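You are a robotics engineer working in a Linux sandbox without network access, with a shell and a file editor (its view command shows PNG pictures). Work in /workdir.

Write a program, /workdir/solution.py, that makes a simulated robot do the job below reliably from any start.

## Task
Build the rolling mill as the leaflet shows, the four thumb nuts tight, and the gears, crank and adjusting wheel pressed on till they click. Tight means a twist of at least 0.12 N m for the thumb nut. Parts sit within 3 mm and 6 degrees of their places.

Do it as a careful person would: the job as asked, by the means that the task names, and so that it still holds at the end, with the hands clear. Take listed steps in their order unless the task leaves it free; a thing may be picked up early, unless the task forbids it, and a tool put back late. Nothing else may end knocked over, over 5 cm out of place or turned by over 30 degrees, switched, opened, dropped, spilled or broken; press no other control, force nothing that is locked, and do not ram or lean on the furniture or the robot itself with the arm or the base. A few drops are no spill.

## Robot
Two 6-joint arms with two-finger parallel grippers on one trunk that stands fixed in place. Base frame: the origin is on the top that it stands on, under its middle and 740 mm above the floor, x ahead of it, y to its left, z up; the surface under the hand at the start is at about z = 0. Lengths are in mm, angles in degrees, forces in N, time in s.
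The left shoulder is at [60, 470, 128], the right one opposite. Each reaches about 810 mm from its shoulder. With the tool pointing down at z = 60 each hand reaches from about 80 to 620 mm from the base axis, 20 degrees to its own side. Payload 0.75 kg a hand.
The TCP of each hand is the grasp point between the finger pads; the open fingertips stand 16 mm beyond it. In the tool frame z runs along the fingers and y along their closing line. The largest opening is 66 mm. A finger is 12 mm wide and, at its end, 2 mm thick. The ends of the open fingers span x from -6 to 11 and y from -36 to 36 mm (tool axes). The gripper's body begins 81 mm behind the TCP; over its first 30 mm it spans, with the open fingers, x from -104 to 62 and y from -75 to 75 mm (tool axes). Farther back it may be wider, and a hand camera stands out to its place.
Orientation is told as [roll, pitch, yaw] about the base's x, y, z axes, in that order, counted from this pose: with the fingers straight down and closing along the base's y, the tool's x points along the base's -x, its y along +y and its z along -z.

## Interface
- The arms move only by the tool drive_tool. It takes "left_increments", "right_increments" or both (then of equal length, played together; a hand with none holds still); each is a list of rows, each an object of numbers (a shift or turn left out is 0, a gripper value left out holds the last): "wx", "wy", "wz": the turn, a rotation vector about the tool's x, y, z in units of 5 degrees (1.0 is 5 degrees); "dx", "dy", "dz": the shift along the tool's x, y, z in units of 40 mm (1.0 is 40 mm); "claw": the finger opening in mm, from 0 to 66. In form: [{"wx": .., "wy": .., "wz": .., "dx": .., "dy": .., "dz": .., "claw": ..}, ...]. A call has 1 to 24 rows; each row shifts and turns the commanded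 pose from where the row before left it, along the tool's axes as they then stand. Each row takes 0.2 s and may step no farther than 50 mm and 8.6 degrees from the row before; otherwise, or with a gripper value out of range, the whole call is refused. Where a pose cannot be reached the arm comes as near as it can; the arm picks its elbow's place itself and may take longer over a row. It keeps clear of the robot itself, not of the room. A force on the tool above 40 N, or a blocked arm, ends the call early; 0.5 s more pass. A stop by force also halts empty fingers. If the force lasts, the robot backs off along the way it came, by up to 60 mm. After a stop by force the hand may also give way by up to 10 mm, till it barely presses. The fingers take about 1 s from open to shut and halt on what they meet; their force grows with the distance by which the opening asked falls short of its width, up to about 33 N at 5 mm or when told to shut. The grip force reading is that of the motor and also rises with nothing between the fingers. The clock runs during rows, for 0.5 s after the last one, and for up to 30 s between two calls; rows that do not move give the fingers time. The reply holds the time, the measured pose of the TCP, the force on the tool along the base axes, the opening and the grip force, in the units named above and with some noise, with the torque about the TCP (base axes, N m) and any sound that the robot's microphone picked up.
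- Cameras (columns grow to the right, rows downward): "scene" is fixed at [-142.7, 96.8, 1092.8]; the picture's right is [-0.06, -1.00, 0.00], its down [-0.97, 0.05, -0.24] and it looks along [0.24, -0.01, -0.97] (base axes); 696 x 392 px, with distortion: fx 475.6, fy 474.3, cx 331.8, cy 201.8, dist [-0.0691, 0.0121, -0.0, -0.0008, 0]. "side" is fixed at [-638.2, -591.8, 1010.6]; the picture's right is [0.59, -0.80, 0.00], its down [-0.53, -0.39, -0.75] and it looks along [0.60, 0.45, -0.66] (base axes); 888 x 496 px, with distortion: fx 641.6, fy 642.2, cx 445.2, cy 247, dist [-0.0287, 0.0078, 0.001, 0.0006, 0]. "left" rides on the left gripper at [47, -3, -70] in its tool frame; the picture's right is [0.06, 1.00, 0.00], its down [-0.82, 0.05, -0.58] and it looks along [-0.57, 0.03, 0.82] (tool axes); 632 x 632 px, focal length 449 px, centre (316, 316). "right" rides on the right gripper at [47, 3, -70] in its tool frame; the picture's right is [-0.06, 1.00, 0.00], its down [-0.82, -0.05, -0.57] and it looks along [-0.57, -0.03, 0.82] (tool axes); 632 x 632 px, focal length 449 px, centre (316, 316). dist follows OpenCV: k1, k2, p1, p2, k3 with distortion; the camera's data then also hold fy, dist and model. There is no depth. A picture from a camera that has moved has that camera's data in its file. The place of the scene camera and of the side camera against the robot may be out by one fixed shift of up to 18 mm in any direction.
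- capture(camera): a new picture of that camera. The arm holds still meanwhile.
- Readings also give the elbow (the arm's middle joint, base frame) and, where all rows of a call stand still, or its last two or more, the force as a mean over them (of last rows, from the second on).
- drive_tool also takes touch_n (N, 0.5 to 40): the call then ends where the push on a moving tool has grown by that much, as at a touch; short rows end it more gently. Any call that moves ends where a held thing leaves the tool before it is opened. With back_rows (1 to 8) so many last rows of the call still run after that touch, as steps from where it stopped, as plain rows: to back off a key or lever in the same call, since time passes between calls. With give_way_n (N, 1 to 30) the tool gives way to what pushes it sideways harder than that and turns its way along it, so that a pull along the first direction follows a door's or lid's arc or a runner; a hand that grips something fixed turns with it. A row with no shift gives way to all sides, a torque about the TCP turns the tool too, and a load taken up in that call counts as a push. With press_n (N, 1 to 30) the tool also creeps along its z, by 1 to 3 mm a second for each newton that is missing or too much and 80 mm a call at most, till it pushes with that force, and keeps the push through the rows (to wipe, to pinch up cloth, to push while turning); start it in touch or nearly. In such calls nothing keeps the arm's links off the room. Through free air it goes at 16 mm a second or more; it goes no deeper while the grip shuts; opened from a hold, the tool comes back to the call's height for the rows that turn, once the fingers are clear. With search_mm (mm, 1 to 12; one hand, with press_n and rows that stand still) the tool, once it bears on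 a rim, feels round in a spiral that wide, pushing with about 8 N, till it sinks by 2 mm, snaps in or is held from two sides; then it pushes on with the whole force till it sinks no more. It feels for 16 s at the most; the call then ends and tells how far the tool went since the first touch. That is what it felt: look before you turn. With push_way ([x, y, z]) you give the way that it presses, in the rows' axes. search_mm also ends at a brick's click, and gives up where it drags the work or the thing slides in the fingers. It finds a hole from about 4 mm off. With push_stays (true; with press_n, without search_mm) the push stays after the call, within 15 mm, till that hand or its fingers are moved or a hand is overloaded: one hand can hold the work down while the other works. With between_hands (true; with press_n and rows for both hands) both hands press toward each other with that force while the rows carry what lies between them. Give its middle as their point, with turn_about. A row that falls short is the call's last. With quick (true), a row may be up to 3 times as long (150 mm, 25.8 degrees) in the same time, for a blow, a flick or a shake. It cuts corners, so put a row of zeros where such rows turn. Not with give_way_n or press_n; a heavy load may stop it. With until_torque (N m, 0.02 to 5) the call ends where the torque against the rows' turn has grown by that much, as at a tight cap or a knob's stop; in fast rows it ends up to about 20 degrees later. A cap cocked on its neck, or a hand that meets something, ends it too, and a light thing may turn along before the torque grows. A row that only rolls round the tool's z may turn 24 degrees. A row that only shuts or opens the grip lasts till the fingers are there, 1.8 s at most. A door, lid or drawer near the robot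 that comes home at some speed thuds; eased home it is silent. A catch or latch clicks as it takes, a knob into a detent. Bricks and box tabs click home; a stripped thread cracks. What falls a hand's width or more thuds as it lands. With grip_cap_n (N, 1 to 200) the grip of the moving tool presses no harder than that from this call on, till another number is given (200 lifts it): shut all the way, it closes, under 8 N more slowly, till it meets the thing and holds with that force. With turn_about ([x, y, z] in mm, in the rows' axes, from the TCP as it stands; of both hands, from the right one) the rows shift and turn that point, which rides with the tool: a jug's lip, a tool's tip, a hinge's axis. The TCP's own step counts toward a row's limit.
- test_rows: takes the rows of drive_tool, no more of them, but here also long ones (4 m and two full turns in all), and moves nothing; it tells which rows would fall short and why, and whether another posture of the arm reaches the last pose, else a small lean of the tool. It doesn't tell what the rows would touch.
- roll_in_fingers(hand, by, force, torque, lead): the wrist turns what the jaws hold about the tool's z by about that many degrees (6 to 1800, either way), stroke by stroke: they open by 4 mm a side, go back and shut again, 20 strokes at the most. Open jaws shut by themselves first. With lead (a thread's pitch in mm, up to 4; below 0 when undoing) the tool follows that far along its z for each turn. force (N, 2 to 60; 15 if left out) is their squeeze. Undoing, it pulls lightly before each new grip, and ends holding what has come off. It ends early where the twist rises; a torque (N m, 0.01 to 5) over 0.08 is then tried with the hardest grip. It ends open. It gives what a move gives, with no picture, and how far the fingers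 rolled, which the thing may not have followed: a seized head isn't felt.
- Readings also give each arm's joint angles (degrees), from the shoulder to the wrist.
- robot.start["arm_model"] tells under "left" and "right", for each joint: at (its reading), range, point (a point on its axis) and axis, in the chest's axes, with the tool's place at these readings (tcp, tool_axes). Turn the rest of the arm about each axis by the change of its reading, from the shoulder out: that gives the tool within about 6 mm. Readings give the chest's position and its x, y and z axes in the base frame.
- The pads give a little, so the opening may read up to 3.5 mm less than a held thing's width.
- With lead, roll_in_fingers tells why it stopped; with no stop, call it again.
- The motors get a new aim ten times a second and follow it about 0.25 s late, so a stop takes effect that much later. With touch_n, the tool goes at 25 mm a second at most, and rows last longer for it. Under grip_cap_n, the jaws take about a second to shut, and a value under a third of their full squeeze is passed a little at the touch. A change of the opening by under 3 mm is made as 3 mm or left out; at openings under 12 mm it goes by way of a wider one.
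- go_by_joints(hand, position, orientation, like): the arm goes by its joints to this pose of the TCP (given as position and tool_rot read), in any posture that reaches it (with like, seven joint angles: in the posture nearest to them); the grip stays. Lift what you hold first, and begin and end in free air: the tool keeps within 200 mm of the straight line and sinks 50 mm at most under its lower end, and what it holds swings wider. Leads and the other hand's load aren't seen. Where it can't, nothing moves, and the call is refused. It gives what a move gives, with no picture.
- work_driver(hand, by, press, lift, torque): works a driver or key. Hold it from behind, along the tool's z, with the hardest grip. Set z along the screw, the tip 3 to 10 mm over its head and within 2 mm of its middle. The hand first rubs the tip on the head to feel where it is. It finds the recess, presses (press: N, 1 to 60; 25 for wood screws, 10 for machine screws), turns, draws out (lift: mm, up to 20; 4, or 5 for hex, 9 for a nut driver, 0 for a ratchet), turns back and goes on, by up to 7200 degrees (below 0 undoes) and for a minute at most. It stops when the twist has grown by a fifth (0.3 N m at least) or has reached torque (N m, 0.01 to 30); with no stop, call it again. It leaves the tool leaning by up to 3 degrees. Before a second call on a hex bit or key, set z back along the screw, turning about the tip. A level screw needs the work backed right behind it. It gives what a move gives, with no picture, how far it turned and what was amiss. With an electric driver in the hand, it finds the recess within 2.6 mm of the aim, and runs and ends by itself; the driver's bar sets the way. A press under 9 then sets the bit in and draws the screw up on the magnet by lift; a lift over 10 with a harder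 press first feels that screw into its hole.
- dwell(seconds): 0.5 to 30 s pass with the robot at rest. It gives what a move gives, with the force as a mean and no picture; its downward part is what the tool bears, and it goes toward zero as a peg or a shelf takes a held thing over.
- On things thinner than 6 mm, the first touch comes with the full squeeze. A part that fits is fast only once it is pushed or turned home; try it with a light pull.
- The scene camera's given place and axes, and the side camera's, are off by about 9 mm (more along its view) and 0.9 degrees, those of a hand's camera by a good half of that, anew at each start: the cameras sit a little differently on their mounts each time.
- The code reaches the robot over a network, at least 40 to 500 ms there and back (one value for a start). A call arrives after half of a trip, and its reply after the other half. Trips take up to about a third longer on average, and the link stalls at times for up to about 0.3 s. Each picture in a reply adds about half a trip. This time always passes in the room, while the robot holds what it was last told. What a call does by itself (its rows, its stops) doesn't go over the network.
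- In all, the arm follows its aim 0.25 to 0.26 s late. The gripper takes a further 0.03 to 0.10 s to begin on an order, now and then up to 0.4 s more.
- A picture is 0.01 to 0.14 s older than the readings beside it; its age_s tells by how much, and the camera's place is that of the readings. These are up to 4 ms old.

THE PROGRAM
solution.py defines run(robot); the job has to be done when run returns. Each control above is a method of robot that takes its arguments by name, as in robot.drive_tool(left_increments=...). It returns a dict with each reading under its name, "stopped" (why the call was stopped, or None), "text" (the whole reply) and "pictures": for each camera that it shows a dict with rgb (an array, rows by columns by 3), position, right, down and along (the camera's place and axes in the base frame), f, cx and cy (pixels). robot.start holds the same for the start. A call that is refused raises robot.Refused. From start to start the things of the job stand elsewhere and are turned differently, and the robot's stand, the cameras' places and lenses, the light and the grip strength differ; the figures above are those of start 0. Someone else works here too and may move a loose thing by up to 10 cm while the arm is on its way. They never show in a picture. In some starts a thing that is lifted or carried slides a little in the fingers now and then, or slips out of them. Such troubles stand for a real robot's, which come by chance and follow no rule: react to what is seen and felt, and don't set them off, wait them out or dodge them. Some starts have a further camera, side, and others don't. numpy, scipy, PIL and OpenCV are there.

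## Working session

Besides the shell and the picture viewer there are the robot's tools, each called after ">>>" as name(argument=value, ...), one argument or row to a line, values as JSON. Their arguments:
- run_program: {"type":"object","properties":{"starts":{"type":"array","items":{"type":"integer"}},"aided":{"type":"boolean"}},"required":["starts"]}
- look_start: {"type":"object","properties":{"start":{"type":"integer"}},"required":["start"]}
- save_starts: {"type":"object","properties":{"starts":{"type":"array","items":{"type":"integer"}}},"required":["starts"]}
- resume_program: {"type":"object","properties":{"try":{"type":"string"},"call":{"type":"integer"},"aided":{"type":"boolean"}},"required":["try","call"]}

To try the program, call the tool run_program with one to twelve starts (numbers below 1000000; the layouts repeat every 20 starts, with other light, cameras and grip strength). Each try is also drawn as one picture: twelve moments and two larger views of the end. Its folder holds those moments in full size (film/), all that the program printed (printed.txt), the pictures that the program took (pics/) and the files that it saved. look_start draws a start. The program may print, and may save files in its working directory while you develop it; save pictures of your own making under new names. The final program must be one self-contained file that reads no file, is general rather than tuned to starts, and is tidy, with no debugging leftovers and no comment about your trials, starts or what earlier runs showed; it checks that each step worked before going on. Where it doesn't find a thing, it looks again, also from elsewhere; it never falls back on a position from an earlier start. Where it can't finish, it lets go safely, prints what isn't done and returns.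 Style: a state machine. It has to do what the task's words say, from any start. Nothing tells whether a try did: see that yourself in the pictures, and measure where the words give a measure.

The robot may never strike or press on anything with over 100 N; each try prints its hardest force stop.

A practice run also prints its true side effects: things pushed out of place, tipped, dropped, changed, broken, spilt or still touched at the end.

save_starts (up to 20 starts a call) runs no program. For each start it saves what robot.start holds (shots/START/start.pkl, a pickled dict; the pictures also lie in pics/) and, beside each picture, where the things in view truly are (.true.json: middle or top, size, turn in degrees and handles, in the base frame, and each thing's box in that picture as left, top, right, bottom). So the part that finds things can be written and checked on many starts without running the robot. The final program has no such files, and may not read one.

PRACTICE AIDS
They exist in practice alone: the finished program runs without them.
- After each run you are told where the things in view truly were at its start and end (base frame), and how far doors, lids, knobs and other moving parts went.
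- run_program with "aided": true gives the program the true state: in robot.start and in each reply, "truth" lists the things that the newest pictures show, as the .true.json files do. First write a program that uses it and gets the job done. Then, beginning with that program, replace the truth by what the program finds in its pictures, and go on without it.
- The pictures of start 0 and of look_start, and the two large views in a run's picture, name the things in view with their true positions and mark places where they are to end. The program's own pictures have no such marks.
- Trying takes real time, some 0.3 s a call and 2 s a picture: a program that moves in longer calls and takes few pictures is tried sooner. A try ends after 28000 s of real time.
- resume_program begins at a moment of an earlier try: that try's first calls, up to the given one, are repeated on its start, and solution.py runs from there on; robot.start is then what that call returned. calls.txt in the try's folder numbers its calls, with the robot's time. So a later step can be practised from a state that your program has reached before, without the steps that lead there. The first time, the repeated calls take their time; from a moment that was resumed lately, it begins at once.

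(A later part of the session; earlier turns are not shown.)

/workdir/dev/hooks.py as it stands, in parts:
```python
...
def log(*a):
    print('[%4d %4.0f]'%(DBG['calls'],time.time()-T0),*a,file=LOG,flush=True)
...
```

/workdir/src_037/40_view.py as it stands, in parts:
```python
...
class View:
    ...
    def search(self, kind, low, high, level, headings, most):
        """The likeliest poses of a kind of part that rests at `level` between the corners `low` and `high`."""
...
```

```bash
cd /workdir && grep -n "==\|SETBACK\|PICK\|EXAMINED\|hyp\|examine\|forget" runs/037_start106/log.txt | sed -n '/choose gear/,$p' | cut -c1-200 | head -150
```

```text
1570:[1099 3965] == choose gear  off seat [-0.24  0.17  0.76 -0.51  0.15  0.  ]
1571:[1099 3966] == reach gear 
1578:[1111 3985] == grasp gear 
1581:[1114 3991] == carry gear inhand [-1.26  0.   -0.72  0.23 -0.38  0.17]
1583:[1115 3997] == align gear inhand [-1.26  0.   -0.72  0.23 -0.38  0.17]
1602:[1124 4010] == insert gear inhand [-1.08 -0.04 -1.05  0.04 -0.79 -0.12] off seat [-0.2   0.65 30.99 -0.15  0.13  0.34]
1606:[1127 4021] == gauge gear inhand [-1.08 -0.04 -1.05  0.04 -0.79 -0.12] off seat [ 0.25  1.11 27.18  0.05 -0.23  0.44]
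1615:[1128 4024] == wriggle gear inhand [-1.07 -0.04 -1.09  0.03 -0.79 -0.13] off seat [ 0.16  0.21 26.86 -0.1  -0.18  0.48]
1628:[1140 4159] == gauge gear inhand [-1.07 -0.04 -1.09  0.03 -0.79 -0.13] off seat [-0.79  0.29  0.06  0.12  0.37  0.3 ]
1639:[1141 4163] == shift_grip gear inhand [-1.03 -0.03 -1.26  0.28 -0.79  0.08]
1648:[1153 4233] == press gear inhand [-4.86 -0.06  4.25  0.28 -0.79  0.08] off seat [ 3.04  2.2   1.06  0.61 -0.71  0.16]
1655:[1158 4290] == release gear inhand [-4.86 -0.06  4.25  0.28 -0.79  0.08] off seat [ 1.34  2.35  0.11  0.85  0.14 -0.57]
1657:[1160 4296] == check gear 
1669:[1162 4299] == choose gear  off seat [-0.13  0.18 -2.18  0.4   0.22  0.  ]
1670:[1162 4300] == reach gear 
1677:[1172 4316] == grasp gear 
1680:[1174 4319] SETBACK grasp gear Setback('the right arm was stopped: stopped in row 3 (right hand): the held thing left the tool; the commanded pose is now the measured one')
1681:[1174 4319] == recover gear inhand [0. 0. 0. 0. 0. 0.]
1682:[1174 4319]   forget gear [ 154.47 -172.3    36.15]
1684:[1176 4321] == search gear inhand [0. 0. 0. 0. 0. 0.]
1697:[1179 4336]   examine gear at [ 152. -172.   13.] tilt 2 head -151
1715:[1185 4382]    hyp m971 0.79/535 0.68/696 0.67/688 0.70/701 at [ 151. -172.   11.] tilt 0 head -146
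1716:[1185 4382]    hyp m70 0.74/276 0.45/339 0.47/337 0.42/363 at [ 150. -172.   11.] tilt 170 head 30
1717:[1185 4382]    hyp m-348 0.33/431 0.21/396 0.25/399 0.24/520 at [ 152. -169.   18.] tilt 86 head -134
1718:[1185 4382]   EXAMINED gear admitted
1719:[1185 4382] == choose gear inhand [0. 0. 0. 0. 0. 0.]
1720:[1185 4387]   PICK gear normal w 32 lean 34 cam 0.56 risk 53 awk 274 
1721:[1185 4387] == reach gear 
1728:[1196 4414] == grasp gear 
1731:[1199 4420] == carry gear inhand [ 0.22 -0.03 -0.04  0.34  0.05  0.13]
1733:[1200 4429] SETBACK carry gear Setback('the right arm was stopped: stopped in row 17 (right hand): the held thing left the tool; the commanded pose is now the measured one')
1734:[1200 4429] == recover gear inhand [ 0.22 -0.03 -0.04  0.34  0.05  0.13]
1735:[1200 4429]   forget gear [ 174.76 -119.5    69.75]
1737:[1202 4433] == search gear inhand [ 0.22 -0.03 -0.04  0.34  0.05  0.13]
1750:[1205 4448]   examine gear at [ 277. -141.   32.] tilt 90 head 178
1766:[1211 4497]    hyp m-108 0.54/452 0.54/407 0.43/237 0.19/744 at [ 312. -161.   28.] tilt 54 head -177
1767:[1211 4497]   EXAMINED gear refused
1768:[1211 4497]   examine gear at [ 215. -138.   11.] tilt 91 head 89
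1782:[1218 4553]   EXAMINED gear refused
1795:[1220 4580]   examine gear at [  2. -37.  29.] tilt 63 head 140
1796:[1220 4580]   EXAMINED gear refused
1797:[1220 4580]   examine gear at [211. -65.   9.] tilt 165 head -162
1833:[1226 4624]    hyp m127 0.72/229 0.65/122 0.48/370 0.50/389 at [212. -64.   7.] tilt 163 head 30
1834:[1226 4624]    hyp m-46 0.70/237 0.35/133 0.37/364 0.28/396 at [222. -64.  10.] tilt 127 head 148
1835:[1226 4624]    hyp m-162 0.31/128 0.39/174 0.13/441 at [212. -53.  55.] tilt 117 head 29
1836:[1226 4624]   EXAMINED gear admitted
1837:[1226 4624] == choose gear inhand [ 0.17 -0.02 -0.09  0.35  0.05  0.15] off seat [ 16.87 -20.84  62.43 -43.5   29.03  -3.35]
1838:[1226 4626]   PICK gear righting w 32 lean 41 cam 0.65 risk 0 awk 395 rest tilt 110
1839:[1226 4626] == reach gear 
1846:[1237 4652] == grasp gear 
1849:[1240 4663] == set_upright gear inhand [ 0.34 -0.27 -0.27 -0.39 -3.73 -0.78]
1850:[1240 4665] == put_down gear inhand [ 0.  0. -0.  0.  0.  0.]
1860:[1250 4688]   forget gear [ 322.55 -437.39   17.21]
1861:[1251 4689] == search gear 
1863:[1253 4701]   examine gear at [ 249. -358.   12.] tilt 106 head -50
1871:[1259 4747]    hyp m-409 0.17/181 0.22/380 0.11/352 0.11/400 at [ 259. -354.   16.] tilt 140 head -95
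1872:[1259 4747]    hyp m-1024 0.15/430 0.15/580 0.09/682 0.11/779 at [ 255. -358.   20.] tilt 22 head 86
1873:[1259 4747]   EXAMINED gear refused
1876:[1261 4766]   examine gear at [ 305. -271.   12.] tilt 80 head 105
1884:[1267 4813]    hyp m57 0.47/261 0.49/642 0.51/643 0.08/384 at [ 297. -260.   24.] tilt 116 head -7
1885:[1267 4813]    hyp m-260 0.48/356 0.33/445 0.30/453 0.15/523 at [ 300. -261.   16.] tilt 77 head -96
1886:[1267 4813]    hyp m-275 0.48/357 0.30/437 0.33/451 0.15/522 at [ 292. -263.   18.] tilt 79 head 104
1887:[1267 4813]   EXAMINED gear refused
1888:[1267 4813]   examine gear at [ 302. -228.   28.] tilt 71 head 20
1898:[1274 4868]    hyp m-348 0.24/247 0.13/379 0.22/362 0.23/320 at [ 301. -223.    8.] tilt 165 head 175
1899:[1274 4868]    hyp m-980 0.20/490 0.13/740 0.20/723 0.10/602 at [ 291. -228.   18.] tilt 19 head -6
1900:[1274 4868]   EXAMINED gear refused
1901:[1274 4868]   examine gear at [ 303. -253.   12.] tilt 73 head 95
1910:[1281 4930]    hyp m-289 0.46/394 0.31/427 0.33/483 0.14/569 at [ 293. -262.   19.] tilt 79 head -82
1911:[1281 4930]   EXAMINED gear refused
1915:[1283 4950]   examine gear at [  77. -362.   14.] tilt 87 head -2
1921:[1288 4989]    hyp m-124 0.49/395 0.30/435 0.16/298 at [  89. -372.   19.] tilt 91 head -179
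1922:[1288 4989]    hyp m-124 0.47/399 0.32/451 0.17/293 at [  79. -372.   23.] tilt 90 head -179
1923:[1288 4989]    hyp m-187 0.32/448 0.26/451 0.23/263 at [  48. -370.   19.] tilt 94 head 11
1924:[1288 4989]   EXAMINED gear refused
1925:[1288 4989]   examine gear at [  94. -361.   14.] tilt 92 head 179
1931:[1294 5035]   EXAMINED gear refused
1942:[1296 5055]   examine gear at [343. -21.   9.] tilt 101 head -7
1946:[1300 5090]    hyp m329 0.55/435 0.49/562 0.61/517 at [340.  27.  13.] tilt 110 head 55
1947:[1300 5090]    hyp m299 0.67/354 0.39/490 0.67/561 at [331. -17.  19.] tilt 68 head 17
1948:[1300 5090]    hyp m268 0.59/264 0.40/471 0.68/574 at [332. -28.  15.] tilt 67 head -164
1949:[1300 5090]   EXAMINED gear admitted
1950:[1300 5090] == choose gear 
1951:[1300 5091]   PICK gear righting w 32 lean 27 cam -0.43 risk 9367 awk 844 rest tilt 88
1952:[1300 5091] == reach gear 
1958:[1306 5112]   forget gear [346.54  22.43  14.15]
1959:[1306 5112] SETBACK reach gear Setback('the gear is not where it was')
1960:[1306 5112] == recover gear 
1962:[1308 5116] == search gear 
1975:[1313 5135]   examine gear at [349. 152.  17.] tilt 93 head 6
1978:[1317 5165]    hyp m383 0.54/452 0.61/498 0.56/572 at [341. 129.  11.] tilt 108 head -68
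1979:[1317 5165]    hyp m304 0.41/435 0.62/512 0.54/591 at [338. 130.  17.] tilt 109 head -67
1980:[1317 5165]    hyp m21 0.47/501 0.33/389 0.46/518 at [349. 161.  15.] tilt 94 head -174
1981:[1317 5165]   EXAMINED gear admitted
1982:[1317 5165] == choose gear 
1983:[1317 5166]   PICK gear righting w 32 lean 43 cam -0.56 risk 10114 awk 1489 rest tilt 34
1985:[1318 5176] == reach gear 
1987:[1321 5184]   forget gear [347.24 128.76  12.72]
1988:[1321 5184] SETBACK reach gear Setback('the gear is not where it was')
1989:[1321 5184] == recover gear 
1990:[1322 5186] == search gear 
1993:[1327 5205]   examine gear at [406. 222.  22.] tilt 97 head -40
1996:[1331 5233]    hyp m-6 0.66/314 0.02/260 0.41/318 at [418. 225.  25.] tilt 78 head -94
1997:[1331 5233]    hyp m-22 0.69/382 0.05/346 0.43/347 at [423. 228.  20.] tilt 100 head -30
1998:[1331 5233]    hyp m-72 0.65/366 0.04/256 0.15/275 at [408. 226.  16.] tilt 85 head 134
1999:[1331 5233]   EXAMINED gear refused
2000:[1331 5233]   examine gear at [386.  71.  30.] tilt 99 head 89
2004:[1335 5265]    hyp m-45 0.63/277 0.43/343 0.23/427 at [385.  67.  18.] tilt 103 head 90
2005:[1335 5265]   EXAMINED gear refused
2006:[1335 5265]   examine gear at [409. 237.  24.] tilt 96 head -58
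2010:[1342 5310]   EXAMINED gear refused
2013:[1344 5327]   examine gear at [349. 151.  17.] tilt 90 head 11
2016:[1348 5358]    hyp m281 0.25/369 0.62/551 0.57/669 at [333. 142.  11.] tilt 67 head -88
2017:[1348 5358]    hyp m7 0.34/361 0.31/385 0.56/518 at [349. 162.  15.] tilt 97 head -170
2018:[1348 5358]    hyp m-20 0.39/454 0.23/381 0.52/516 at [356. 162.  22.] tilt 95 head -173
2019:[1348 5358]   EXAMINED gear admitted
2020:[1348 5358] == choose gear 
2021:[1348 5359]   PICK gear righting w 32 lean 33 cam -0.48 risk 7918 awk 1044 rest tilt 92
2023:[1349 5370] == reach gear 
2029:[1356 5384]   forget gear [322.21 139.85  11.36]
2030:[1356 5384] SETBACK reach gear Setback('the gear is not where it was')
2031:[1356 5384] == recover gear 
2033:[1358 5387] == search gear 
2041:[1363 5408]   examine gear at [341. 198.  31.] tilt 91 head -86
2050:[1369 5451]    hyp m79 0.50/475 0.47/383 0.43/378 0.33/360 at [345. 214.  26.] tilt 83 head -117
2051:[1369 5451]    hyp m12 0.43/480 0.44/403 0.37/363 0.37/336 at [342. 212.  10.] tilt 84 head 83
2052:[1369 5451]    hyp m-9 0.56/435 0.36/315 0.29/337 0.33/390 at [340. 187.  13.] tilt 84 head 69
2053:[1369 5451]   EXAMINED gear refused
2054:[1369 5451]   examine gear at [343. 190.  14.] tilt 88 head -108
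2057:[1373 5482]    hyp m468 0.36/293 0.67/652 0.68/634 at [340. 193.  14.] tilt 114 head -28
2058:[1373 5482]    hyp m98 0.57/424 0.40/384 0.41/380 at [354. 203.  10.] tilt 82 head 43
2059:[1373 5482]    hyp m13 0.54/534 0.35/526 0.30/506 at [344. 197.  11.] tilt 92 head 89
2060:[1373 5482]   EXAMINED gear admitted
2061:[1373 5482] == choose gear 
2062:[1373 5483]   PICK gear righting w 32 lean 44 cam -0.49 risk 10927 awk 1231 rest tilt 88
2064:[1374 5490] == reach gear 
2070:[1381 5502]   forget gear [344.02 187.26  14.38]
2071:[1381 5502] SETBACK reach gear Setback('the gear is not where it was')
2072:[1381 5502] == recover gear 
2074:[1383 5505] == search gear 
2078:[1388 5525]   examine gear at [370. 202.  30.] tilt 96 head 79
2081:[1392 5554]   EXAMINED gear refused
2082:[1392 5554]   examine gear at [469. 278.  18.] tilt 84 head 17
2088:[1397 5575]   EXAMINED gear refused
2089:[1397 5575]   examine gear at [451. 273.  13.] tilt 82 head 16
2099:[1403 5604]   EXAMINED gear refused
2102:[1405 5623]   examine gear at [258. 228.  26.] tilt 88 head -11
2115:[1411 5668]   EXAMINED gear refused
2116:[1411 5668]   examine gear at [349.  91.  12.] tilt 53 head -9
2120:[1415 5697]    hyp m392 0.64/390 0.63/464 0.58/443 at [346.  88.   8.] tilt 110 head -93
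```

```bash
cd /workdir && cat dev/mont.py; sed -n 1,58p runs/037_start105/log.txt | cut -c1-150; ls runs/037_start105/*.jpg | xargs -n1 basename | tr '\n' ' '; sed -n 1836,1876p runs/037_start106/log.txt | cut -c1-180
```

```text
import sys,cv2,numpy as np,glob,os
# mont.py out cols scale files...
out,cols,sc=sys.argv[1],int(sys.argv[2]),float(sys.argv[3])
ims=[]
for f in sys.argv[4:]:
    im=cv2.imread(f)
    im=cv2.resize(im,None,fx=sc,fy=sc,interpolation=cv2.INTER_AREA if sc<1 else cv2.INTER_CUBIC)
    if os.environ.get('ROT'): im=im[::-1,::-1].copy()
    cv2.putText(im,os.path.basename(f)[:-4],(3,12),0,0.45,(0,255,255),1)
    ims.append(im)
H=max(i.shape[0] for i in ims);W=max(i.shape[1] for i in ims)
ims=[cv2.copyMakeBorder(i,0,H-i.shape[0],0,W-i.shape[1],0) for i in ims]
while len(ims)%cols: ims.append(ims[0]*0)
cv2.imwrite(out,np.vstack([np.hstack(ims[i:i+cols]) for i in range(0,len(ims),cols)]))
[   0    0] == survey bottom bearing 
[   2    3]    travel l [310. 400. 230.] off [ 1.2 -0.9 -0.7 -0.  -0.4 -0.3] q [ 16. -19. 109.  -0.  90.  16.]
[   4    6]    travel r [148.8  -51.35 263.66] off [-1.02 -2.13 -0.64  0.1   0.3   0.02] q [ 78.  15.  63.  -0. 102.  -0.]
[   5   22]    admit frame 0.56 2143 [170.74   4.81  -0.  ] -111.1
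[   6   28]    travel r [ 139.29 -130.03  205.89] off [-1.21 -1.34  1.13  0.31 -0.71  0.36] q [ 77. -16. 117.  -2.  55.   0.]
[   7   30]    sight r frame True 0.54 2409 [-3.92 -0.11 -1.66 -1.23 -1.    0.13] 
[   8   34]    travel r [123.87  -4.07 230.53] off [ 4.94  2.38 -0.45 -0.09  0.92 -0.82] q [ 77.  34.  43.   6. 115.  39.]
[   9   35]    sight r frame True 0.50 2387 [-2.1  -1.6   0.84  0.64  0.07  0.22] 
[  10   38]    travel r [187.41 -12.94 230.54] off [ 0.74 -4.96  0.38  0.64  0.03  0.62] q [ 78.  35.  41.  -8. 114. -32.]
[  11   41]    sight r frame True 0.48 2289 [ 0.63  1.03  2.23 -0.32 -0.13 -0.27] 
[  12   44]    travel r [125.15  12.17 205.31] off [ 4.58 -2.7   1.06  0.32  0.3  -0.53] q [83. 28. 57. -1. 98. 84.]
[  13   46]    sight r frame True 0.52 2965 [ 0.69  1.17  1.79  0.7  -0.55  0.22] 
[  14   50]    travel r [221.89  -9.64 205.32] off [ 0.6  -0.84 -1.26 -0.1  -0.05  0.28] q [ 72.  29.  55.  -1.  99. -77.]
[  15   52]    sight r frame True 0.52 2644 [-0.79 -0.61  1.6  -0.29 -0.31 -0.24] 
[  16   57]    travel r [ 108.92 -235.    202.36] off [ 4.61 -0.33  2.77 -0.82  0.46 -0.11] q [ 65. -16. 116.  19.  94.  65.]
[  17  102]    admit thumb nut 0.73  451 [  42.49 -333.62    6.11] -114.0
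[  17  102]    admit thumb nut 0.73  451 [  32.76 -229.82    6.13] -114.1
[  17  102]    admit thumb nut 0.71  449 [  37.36 -281.58    6.17] -113.9
[  17  103]    admit thumb nut 0.71  463 [  28.03 -178.02    6.18] -113.9
[  17  103]    admit crank 0.67  570 [  82.59 -190.16    5.93] -86.1
[  17  103]    admit plain roller 0.63  647 [ 215.35 -226.94   21.91] -84.0
[  17  103]    admit gear 0.62  504 [ 149.87 -235.97    6.18] -114.0
[  17  103]    admit gear 0.61  513 [ 143.18 -170.63    6.14] -113.9
[  17  103]    admit grooved roller 0.60  583 [ 279.79 -220.34   21.79] -84.0
[  17  103]    admit adjusting wheel 0.49  775 [ 153.01 -307.71    6.36] -120.2
[  17  103]    tray found
[  18  111]    travel r [ 310. -400.  230.] off [-3.09 -1.73 -1.54  0.84 -0.18 -0.32] q [ 19. -16. 107.  -2.  93.  19.]
[  19  115]    travel l [147.08 100.96 263.66] off [-0.42  2.8   2.46  0.3   0.3   0.28] q [76.  5. 78.  0. 98. -1.]
[  21  153]    travel l [138.96 150.71 205.49] off [-5.91  0.13 -2.24  0.08 -0.62 -0.3 ] q [ 79. -25. 124.   1.  53.   2.]
[  22  156]    sight l frame True 0.47 2778 [3.9  5.62 5.16 1.87 0.41 0.64] 
[  23  158]    travel l [166.45  42.89 230.12] off [ 1.18 -2.47  2.88 -0.11  0.98  0.38] q [ 79.  20.  63.  -5. 104. -38.]
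[  24  160]    sight l frame True 0.75 2382 [-1.08  0.26 -2.7   0.28  0.2  -0.09] 
[  25  162]    travel l [137.27  37.87 230.  ] off [ 0.7  -1.77 -1.18  0.21  0.29  0.19] q [ 78.  21.  61.   7. 104.  33.]
[  26  164]    sight l frame True 0.72 2615 [-1.55 -1.89 -1.51 -0.12  0.27 -0.12] 
[  27  167]    travel l [196.9   41.71 204.69] off [ 2.2   0.76  0.32 -0.12  0.03 -0.25] q [ 72.  16.  73.   1.  88. -83.]
[  28  169]    sight l frame True 0.75 2896 [ 0.44  2.09 -0.6   0.21 -0.08 -0.04] 
[  30  175]    travel l [110.31  23.28 204.66] off [ 2.36  0.63 -0.9   0.21  0.15  0.23] q [84. 16. 73.  1. 89. 78.]
[  31  177]    sight l frame True 0.74 2938 [ 0.99 -1.62 -0.49 -0.07 -0.01 -0.03] 
[  32  180]    travel l [144.11  76.32 167.72] off [-2.02  0.55  1.02 -0.23 -0.46 -0.04] q [ 78.  -0. 104.   1.  62.  -2.]
[  33  182]    sight l frame True 0.70 3840 [ 2.06  1.02  1.95 -0.07 -0.04 -0.03] 
[  34  185]    travel l [108.92 235.   202.36] off [ 5.33  2.05 -1.04  0.39  1.02  0.12] q [ 62. -19. 118.  22.  90.  58.]
[  35  187]    sight l frame True 0.85  105 [ 0.41  2.53  1.29  0.22 -0.08  0.12] 
[  35  208]    admit yoke 0.78 1282 [232.91 259.69   6.55] -75.5
[  35  208]    admit spacer bearing 0.82  652 [154.95 239.57   6.49] -75.5
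[  35  208]    admit spacer bearing 0.79  684 [ 72.49 218.2    6.48] -75.3
[  35  208]    admit pressure block 0.80  550 [168.15 188.73   6.34] -75.2
[  35  208]    admit pressure block 0.80  585 [ 85.6  167.64   6.53] -75.3
[  35  208]    admit bottom bearing 0.77  603 [142.12 290.14   6.58] -75.4
[  35  208]    admit bottom bearing 0.75  638 [ 59.54 268.74   6.48] -75.4
[  35  208]    tray found
[  35  208] == search bottom bearing 
[  35  208] == choose bottom bearing 
[  35  208] == reach bottom bearing 
[  36  215]    travel l [145.24 290.78  97.53] off [-4.92 -0.51 -0.89  0.14 -1.15  0.32] q [ 65. -27. 141.   0.  63.  77.]
[  37  217]    sight l bottom bearing True 0.82 1015 [ 0.96  0.89  0.53 -0.01  0.06  0.29] alt 0.82
[  38  219]    grip 32 -> 31.9 0.1 
[  40  221]    creep l 1 off [ 0.1 -1.1 -0.3  0.   0.3  0.2]
[  41  222]    sight l bottom bearing True 0.81 1112 [ 0.42 -0.04 -0.52 -0.06 -0.03  0.01] alt 0.81
v0005.jpg v0007.jpg v0009.jpg v0011.jpg v0013.jpg v0015.jpg v0017.jpg v0020.jpg v0022.jpg v0024.jpg v0026.jpg v0028.jpg v0031.jpg v0033.jpg v0035.jpg v0037.jpg v0041.jpg v0048.jpg v0050.jpg v0054.jpg v0072.jpg v0077.jpg v0079.jpg v0083.jpg v0090.jpg v0092.jpg v0096.jpg v0114.jpg v0119.jpg v0122.jpg v0126.jpg v0133.jpg v0135.jpg v0142.jpg v0146.jpg v0148.jpg v0150.jpg v0152.jpg v0154.jpg v0158.jpg v0160.jpg v0162.jpg v0164.jpg v0166.jpg v0170.jpg v0172.jpg v0174.jpg v0176.jpg v0178.jpg v0182.jpg v0184.jpg v0186.jpg v0188.jpg v0190.jpg v0194.jpg v0196.jpg v0198.jpg v0200.jpg v0202.jpg v0206.jpg v0208.jpg v0210.jpg v0212.jpg v0214.jpg v0218.jpg v0220.jpg v0222.jpg v0224.jpg v0226.jpg v0230.jpg v0232.jpg v0234.jpg v0236.jpg v0238.jpg [1226 4624]   EXAMINED gear admitted
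[1226 4624] == choose gear inhand [ 0.17 -0.02 -0.09  0.35  0.05  0.15] off seat [ 16.87 -20.84  62.43 -43.5   29.03  -3.35]
[1226 4626]   PICK gear righting w 32 lean 41 cam 0.65 risk 0 awk 395 rest tilt 110
[1226 4626] == reach gear 
[1228 4642]    travel r [216.77 -75.26  87.59] off [ 3.07 -0.3   0.1   0.03  0.95  0.53] q [ 51.  10. 115.  55.  51.  76.]
[1229 4643]    sight r gear True 0.51  358 [-0.74 -1.59  1.29 -0.09  0.14  0.13] alt 0.50
[1230 4644]    grip 41 -> 41.0 0.1 
[1232 4647]    creep r 1 off [-0.4 -0.3 -0.5 -0.1  0.1  0.1]
[1233 4648]    sight r gear True 0.46  565 [ 0.02 -0.28 -0.35 -0.42 -0.22 -0.18] alt 0.45
[1237 4652]    creep r 4 off [ 0.9  0.3 -1.   0.1  0.1  0. ]
[1237 4652] == grasp gear 
[1238 4657]    grip 0 -> 31.0 28.9 
[1240 4663]    sight r gear True 0.42  477 [-0.33  0.25  0.13 -3.74  0.76 -0.43] alt 0.44
[1240 4663] == set_upright gear inhand [ 0.34 -0.27 -0.27 -0.39 -3.73 -0.78]
[1240 4665] == put_down gear inhand [ 0.  0. -0.  0.  0.  0.]
[1241 4675]    travel r [ 319.34 -435.93   63.21] off [-7.3   5.8  -1.65 -1.19 -1.28 -1.  ] q [ 33. -20. 159. -77.  38. 117.]
[1243 4678]    creep r 2 off [-1.2 -1.   0.3  0.1 -0.6  0.2]
[1244 4680]      feed lag [-0.2 -0.1  0.2  0.  -0.3 -0.1] dq [-0.1 -0.2  0.2 -0.5 -0.3  0.3] F [0.8, -0.5, 2.1]
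[1245 4681]      feed lag [ 0.4  0.6  0.2 -0.  -0.2 -0.3] dq [-0.2 -0.1  0.3 -0.8 -0.3  0.8] F [0.6, 0.4, 2.3]
[1246 4683]      feed lag [ 0.2  1.1 -0.4 -0.   0.1 -0.4] dq [-0.2  0.3  0.1 -0.9 -0.2  1.2] F [0.7, 0.3, 2.8]
[1247 4684]      feed lag [-0.6  1.5 -0.1 -0.1  0.  -0.1] dq [ 0.1  0.5 -0.  -0.4  0.   0.8] F [0.8, 0.8, 1.8]
[1248 4685]      feed lag [-1.5  2.1  0.2 -0.3 -0.3 -0.1] dq [ 0.   0.5  0.  -0.8 -0.4  1. ] F [0.5, 0.5, 1.7]
[1249 4687]    bear 0 F [ 1.   1.1 -1.9] 
[1250 4688]    grip 43.0 -> 43.0 0.0 
[1250 4688]   forget gear [ 322.55 -437.39   17.21]
[1251 4689] == search gear 
[1252 4694]    travel r [ 328.63 -430.86  197.36] off [-2.1   2.65  0.37 -0.22 -0.16 -0.66] q [ 16.  -4. 104.  -9. 101. -32.]
[1253 4701]   examine gear at [ 249. -358.   12.] tilt 106 head -50
[1254 4708]    travel r [ 217.82 -328.07  110.64] off [-0.5   2.23 -1.14 -0.54  0.18 -0.05] q [ 48. -23. 136.  -7.  69.  95.]
[1256 4720]    travel r [ 211.29 -381.01  110.64] off [ 0.33  0.2  -0.67 -0.1  -0.23  0.32] q [ 29. -38. 146.   2.  66.  -1.]
[1257 4721]    sight r adjusting wheel True 0.80  693 [ 0.75 -0.47 -0.44 -0.03 -0.07 -0.  ] alt 0.80
[1258 4733]    travel r [ 260.73 -401.02  110.64] off [-1.72  0.88  0.59 -0.49 -0.27  0.37] q [ 10. -23. 136.  11.  69. -99.]
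[1259 4734]    sight r frame True 0.68  747 [-0.72 -0.59 -0.39 -0.    0.    0.02] 
[1259 4734]    sight r gear True 0.60  339 [ 0.16 -0.31  0.18 -0.   -0.03 -0.01] 
[1259 4734]    sight r bottom bearing True 0.66  161 [-0.01  0.08 -0.28  0.04 -0.02  0.01] 
[1259 4747]    hyp m-409 0.17/181 0.22/380 0.11/352 0.11/400 at [ 259. -354.   16.] tilt 140 head -95
[1259 4747]    hyp m-1024 0.15/430 0.15/580 0.09/682 0.11/779 at [ 255. -358.   20.] tilt 22 head 86
[1259 4747]   EXAMINED gear refused
[1260 4756]    travel r [ 262.31 -321.38  197.36] off [ 1.3  -2.53  0.26  0.44  0.85 -0.37] q [ 44.  -8. 108. -10. 101. -32.]
[1261 4758]    sight r adjusting wheel True 0.79  880 [ 0.49  0.69 -0.2   0.04 -0.04  0.03] alt 0.79
[1261 4766]   examine gear at [ 305. -271.   12.] tilt 80 head 105
```

```bash
cd /workdir && R=runs/037_start105; python3 dev/mont.py /tmp/a.png 3 0.55 $R/v0005.jpg $R/v0015.jpg $R/v0135.jpg $R/v0142.jpg $R/v0146.jpg $R/v0152.jpg; R=runs/037_start106; python3 dev/mont.py /tmp/b.png 3 0.55 $R/v1229.jpg $R/v1240.jpg $R/v1253.jpg $R/v1255.jpg $R/v1259.jpg $R/v1261.jpg
```

```text
(no output)
```

View /tmp/a.png

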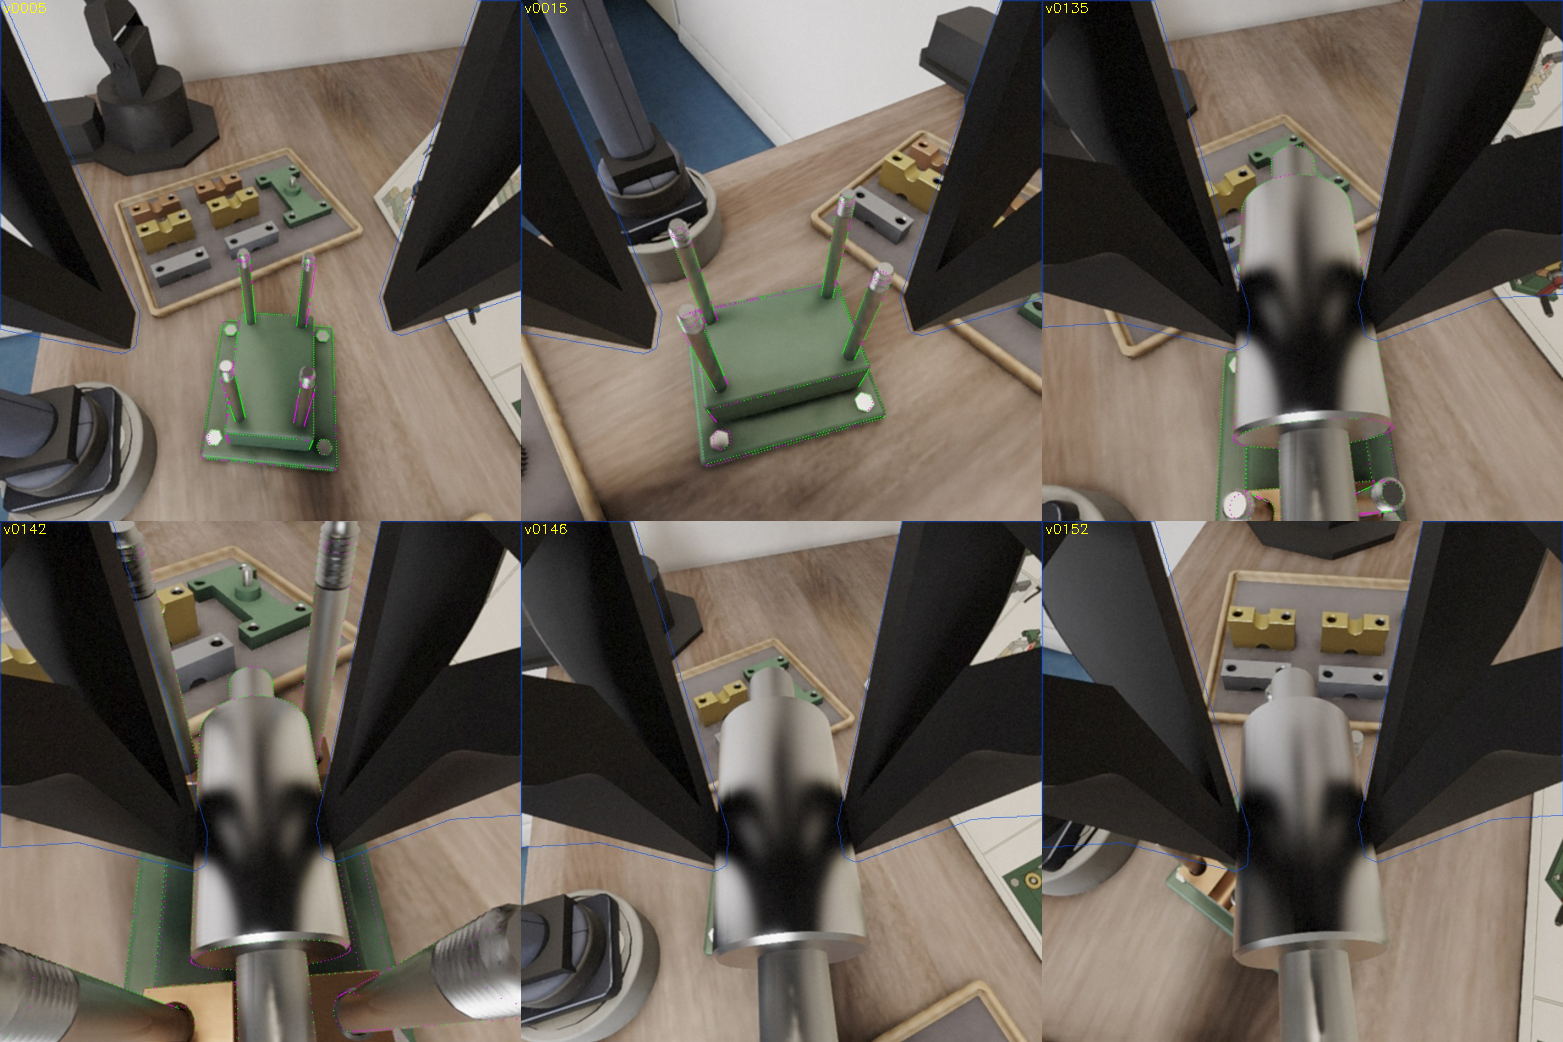

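View /tmp/b.png

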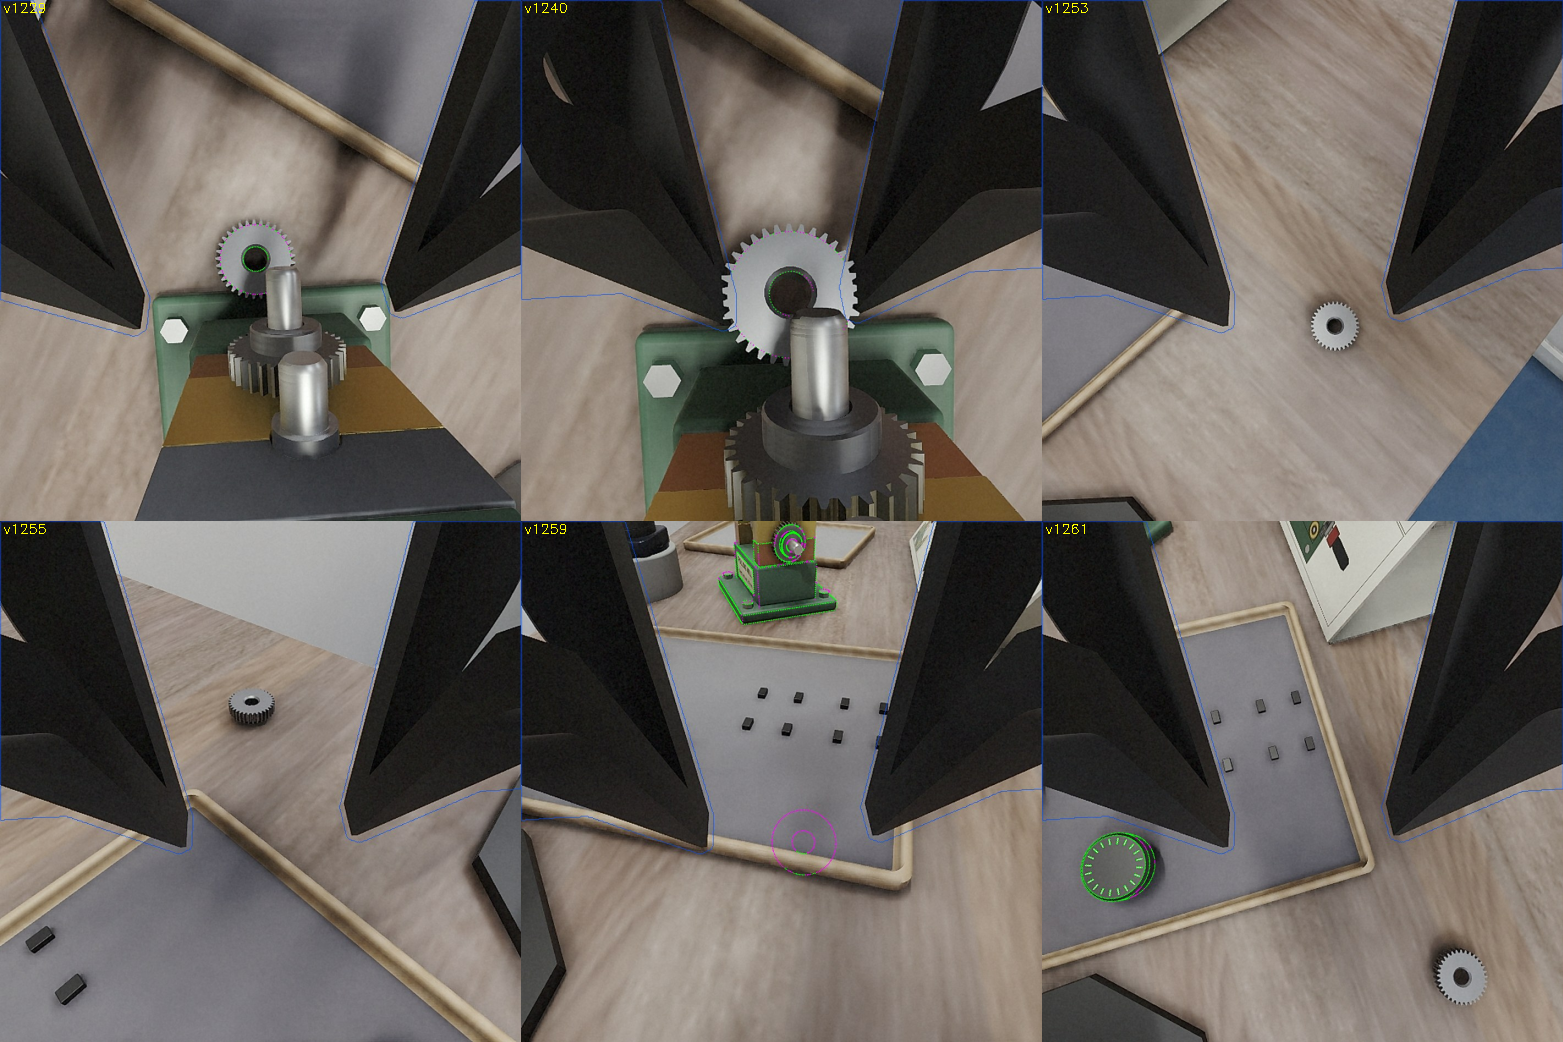

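```bash
cd /workdir && for s in 103 110; do echo "--- $s"; grep -n -B6 -A7 "SETBACK.*out of reach" runs/037_start$s/log.txt | cut -c1-260 | head -48; done; echo; python3 - <<'E'
import glob,re,numpy as np
rows=[]
for f in sorted(glob.glob('/workdir/runs/03[357]_start*/log.txt')):
    L=open(f).read().splitlines(); out=[]
    end=[i for i,l in enumerate(L) if '== search' in l]
    if not end: continue
    for h in 'rl':
        s=[float(l.split('True')[1].split()[0]) for l in L[:end[0]] if 'sight %s frame True'%h in l and float(l.split('True')[1].split()[1])>1000]
        a=[(float(m[2]),m[1]) for l in L[end[0]:] for m in [re.search(r'sight %s frame (True|False) ([\d.]+)'%h,l)] if m]
        out.append('%s %.2f low %.2f nF %2d'%(h,np.median(s),min(a)[0] if a else 0,sum(x[1]=='False' for x in a)))
    w=[l.split('wheel')[1].split()[0] for l in L if 'admit adjusting' in l]
    print(f.split('/')[-2],' | '.join(out),'wheel',w[:1])
E
```

```text
--- 103
1236-[ 907 3308]    travel r [  17.96 -319.95   95.55] off [ 0.6  -0.36 -2.14  0.31 -0.14 -0.03] q [106. -35. 147.  -1.  68. -22.]
1237-[ 908 3310]    sight r thumb nut True 0.71  728 [0.93 1.87 0.2  0.03 0.06 0.02] alt 0.71
1238-[ 909 3312]    grip 35 -> 34.9 0.0 
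1239-[ 911 3314]    creep r 1 off [-0.2  0.1  0.4  0.1 -0.1 -0.5]
1240-[ 912 3316]    sight r thumb nut True 0.71  952 [-0.2  -0.12 -0.87 -0.03  0.02 -0.01] alt 0.71
1241-[ 914 3318]   <drive_tool> right hand out of reach, approached as far as the arm can: row 1 (row 1: the arm would meet the robot's body; short by 4.0 mm and 0.0 degrees)
1242:[ 914 3318] SETBACK reach thumb nut Setback('the right arm was stopped: out of reach')
1243-[ 914 3318] == recover thumb nut 
1244-[ 915 3319]    grip 44.9 -> 44.8 0.0 
1245-[ 916 3321] == search thumb nut 
1246-[ 916 3321] == choose thumb nut 
1247-[ 916 3321] == reach thumb nut 
1248-[ 918 3325]    travel r [  22.11 -320.91   95.41] off [-1.89 -0.28 -0.19  0.24 -0.05 -0.41] q [104. -35. 147.  -1.  68.  36.]
1249-[ 919 3327]    sight r thumb nut True 0.71  738 [ 0.26 -0.98  0.   -0.1   0.09  0.  ] alt 0.71
1250-[ 920 3329]    grip 35 -> 34.9 0.0 
1251-[ 922 3332]    creep r 1 off [ 0.3 -0.2 -0.3  0.2 -0.1 -0.1]
1252-[ 923 3333]    sight r thumb nut True 0.68  956 [-0.36  0.2  -0.66  0.04  0.09  0.03] alt 0.68
1253-[ 924 3334]   <drive_tool> right hand out of reach, approached as far as the arm can: row 1 (row 1: the arm would meet the robot's body; short by 7.0 mm and 0.0 degrees)
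1254:[ 924 3334] SETBACK reach thumb nut Setback('the right arm was stopped: out of reach')
1255-[ 924 3334] == recover thumb nut 
1256-[ 925 3335]    grip 44.9 -> 44.8 0.2 
1257-[ 926 3337] == search thumb nut 
1258-[ 926 3337] == choose thumb nut 
1259-[ 926 3337] == reach thumb nut 
1260-[ 928 3340]    travel r [  19.78 -320.52   95.3 ] off [ 0.11  0.01 -0.22  0.1   0.04  0.02] q [105. -35. 147.  -1.  68.   7.]
1261-[ 929 3342]    sight r thumb nut True 0.72  728 [ 0.09  0.45 -0.21 -0.01  0.03  0.  ] alt 0.72
--- 110
1334-[ 978 3279]    travel r [   9.28 -324.25   95.5 ] off [-0.95  1.6  -2.42  0.01 -0.51 -0.12] q [109. -35. 146.   1.  68.  29.]
1335-[ 979 3280]    sight r thumb nut True 0.77  720 [ 0.53  1.22 -0.5   0.    0.07 -0.01] alt 0.77
1336-[ 980 3281]    grip 35 -> 35.0 0.1 
1337-[ 982 3284]    creep r 1 off [ 0.3 -0.1  1.2  0.2  0.   0.2]
1338-[ 983 3286]    sight r thumb nut True 0.73  946 [-0.74  0.27 -0.84  0.01  0.15 -0.01] alt 0.73
1339-[ 985 3288]   <drive_tool> right hand out of reach, approached as far as the arm can: row 1 (row 1: the arm would meet the robot's body; short by 6.0 mm and 0.0 degrees)
1340:[ 985 3288] SETBACK reach thumb nut Setback('the right arm was stopped: out of reach')
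1341-[ 985 3288] == recover thumb nut 
1342-[ 986 3289]    grip 45.0 -> 44.9 0.1 
1343-[ 987 3291] == search thumb nut 
1344-[ 987 3291] == choose thumb nut 
1345-[ 987 3291] == reach thumb nut 
1346-[ 989 3294]    travel r [   8.04 -325.41   95.18] off [ 0.6  -0.29 -2.28 -0.27  0.03  0.2 ] q [109. -35. 147.   1.  69. -16.]
1347-[ 990 3296]    sight r thumb nut True 0.70  719 [-0.27  0.92 -0.36  0.    0.07  0.  ] alt 0.70

033_start60 r 0.61 low 0.68 nF  0 | l 0.75 low 0.64 nF  0 wheel ['0.55']
033_start61 r 0.72 low 0.75 nF  0 | l 0.74 low 0.69 nF  0 wheel ['0.54']
033_start64 r 0.68 low 0.73 nF  0 | l 0.69 low 0.61 nF  0 wheel ['0.78']
033_start66 r 0.71 low 0.66 nF  0 | l 0.66 low 0.48 nF  0 wheel ['0.72']
033_start69 r 0.67 low 0.64 nF  0 | l 0.68 low 0.63 nF  0 wheel ['0.65']
033_start72 r 0.65 low 0.63 nF  0 | l 0.75 low 0.73 nF  0 wheel ['0.67']
033_start74 r 0.69 low 0.70 nF  0 | l 0.73 low 0.65 nF  0 wheel ['0.67']
033_start78 r 0.68 low 0.04 nF  4 | l 0.69 low 0.04 nF  6 wheel ['0.65']
035_start82 r 0.64 low 0.46 nF  0 | l 0.71 low 0.64 nF  0 wheel ['0.60']
035_start85 r 0.64 low 0.54 nF  0 | l 0.69 low 0.53 nF  0 wheel ['0.55']
035_start86 r 0.66 low 0.53 nF  0 | l 0.70 low 0.49 nF  0 wheel ['0.63']
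035_start87 r 0.66 low 0.04 nF  1 | l 0.75 low 0.53 nF  0 wheel ['0.64']
035_start89 r 0.64 low 0.43 nF  0 | l 0.70 low 0.60 nF  0 wheel ['0.63']
035_start90 r 0.65 low 0.64 nF  0 | l 0.73 low 0.69 nF  0 wheel ['0.59']
035_start91 r 0.64 low 0.43 nF  0 | l 0.72 low 0.61 nF  0 wheel ['0.60']
035_start93 r 0.71 low 0.53 nF  0 | l 0.70 low 0.52 nF  0 wheel ['0.66']
035_start94 r 0.70 low 0.58 nF  0 | l 0.70 low 0.59 nF  0 wheel ['0.68']
035_start96 r 0.64 low 0.52 nF  0 | l 0.71 low 0.55 nF  0 wheel ['0.56']
035_start97 r 0.67 low 0.55 nF  0 | l 0.72 low 0.58 nF  0 wheel ['0.64']
035_start99 r 0.72 low 0.56 nF  0 | l 0.72 low 0.60 nF  0 wheel ['0.70']
037_start100 r 0.74 low 0.60 nF  0 | l 0.73 low 0.53 nF  0 wheel ['0.65']
037_start101 r 0.73 low 0.55 nF  0 | l 0.71 low 0.60 nF  0 wheel ['0.64']
037_start103 r 0.65 low 0.50 nF  0 | l 0.67 low 0.57 nF  0 wheel ['0.67']
037_start104 r 0.68 low 0.54 nF  0 | l 0.68 low 0.61 nF  0 wheel ['0.59']
037_start105 r 0.52 low 0.39 nF  1 | l 0.73 low 0.69 nF  0 wheel ['0.49']
037_start106 r 0.69 low 0.37 nF  1 | l 0.73 low 0.45 nF  0 wheel ['0.68']
037_start107 r 0.64 low 0.51 nF  0 | l 0.73 low 0.53 nF  0 wheel ['0.66']
037_start108 r 0.64 low 0.46 nF  0 | l 0.69 low 0.63 nF  0 wheel ['0.57']
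037_start110 r 0.71 low 0.57 nF  0 | l 0.75 low 0.59 nF  0 wheel ['0.79']
037_start112 r 0.60 low 0.40 nF  6 | l 0.63 low 0.49 nF  0 wheel ['0.58']
037_start115 r 0.71 low 0.59 nF  0 | l 0.66 low 0.63 nF  0 wheel ['0.68']
037_start118 r 0.70 low 0.53 nF  0 | l 0.65 low 0.56 nF  0 wheel ['0.72']
```

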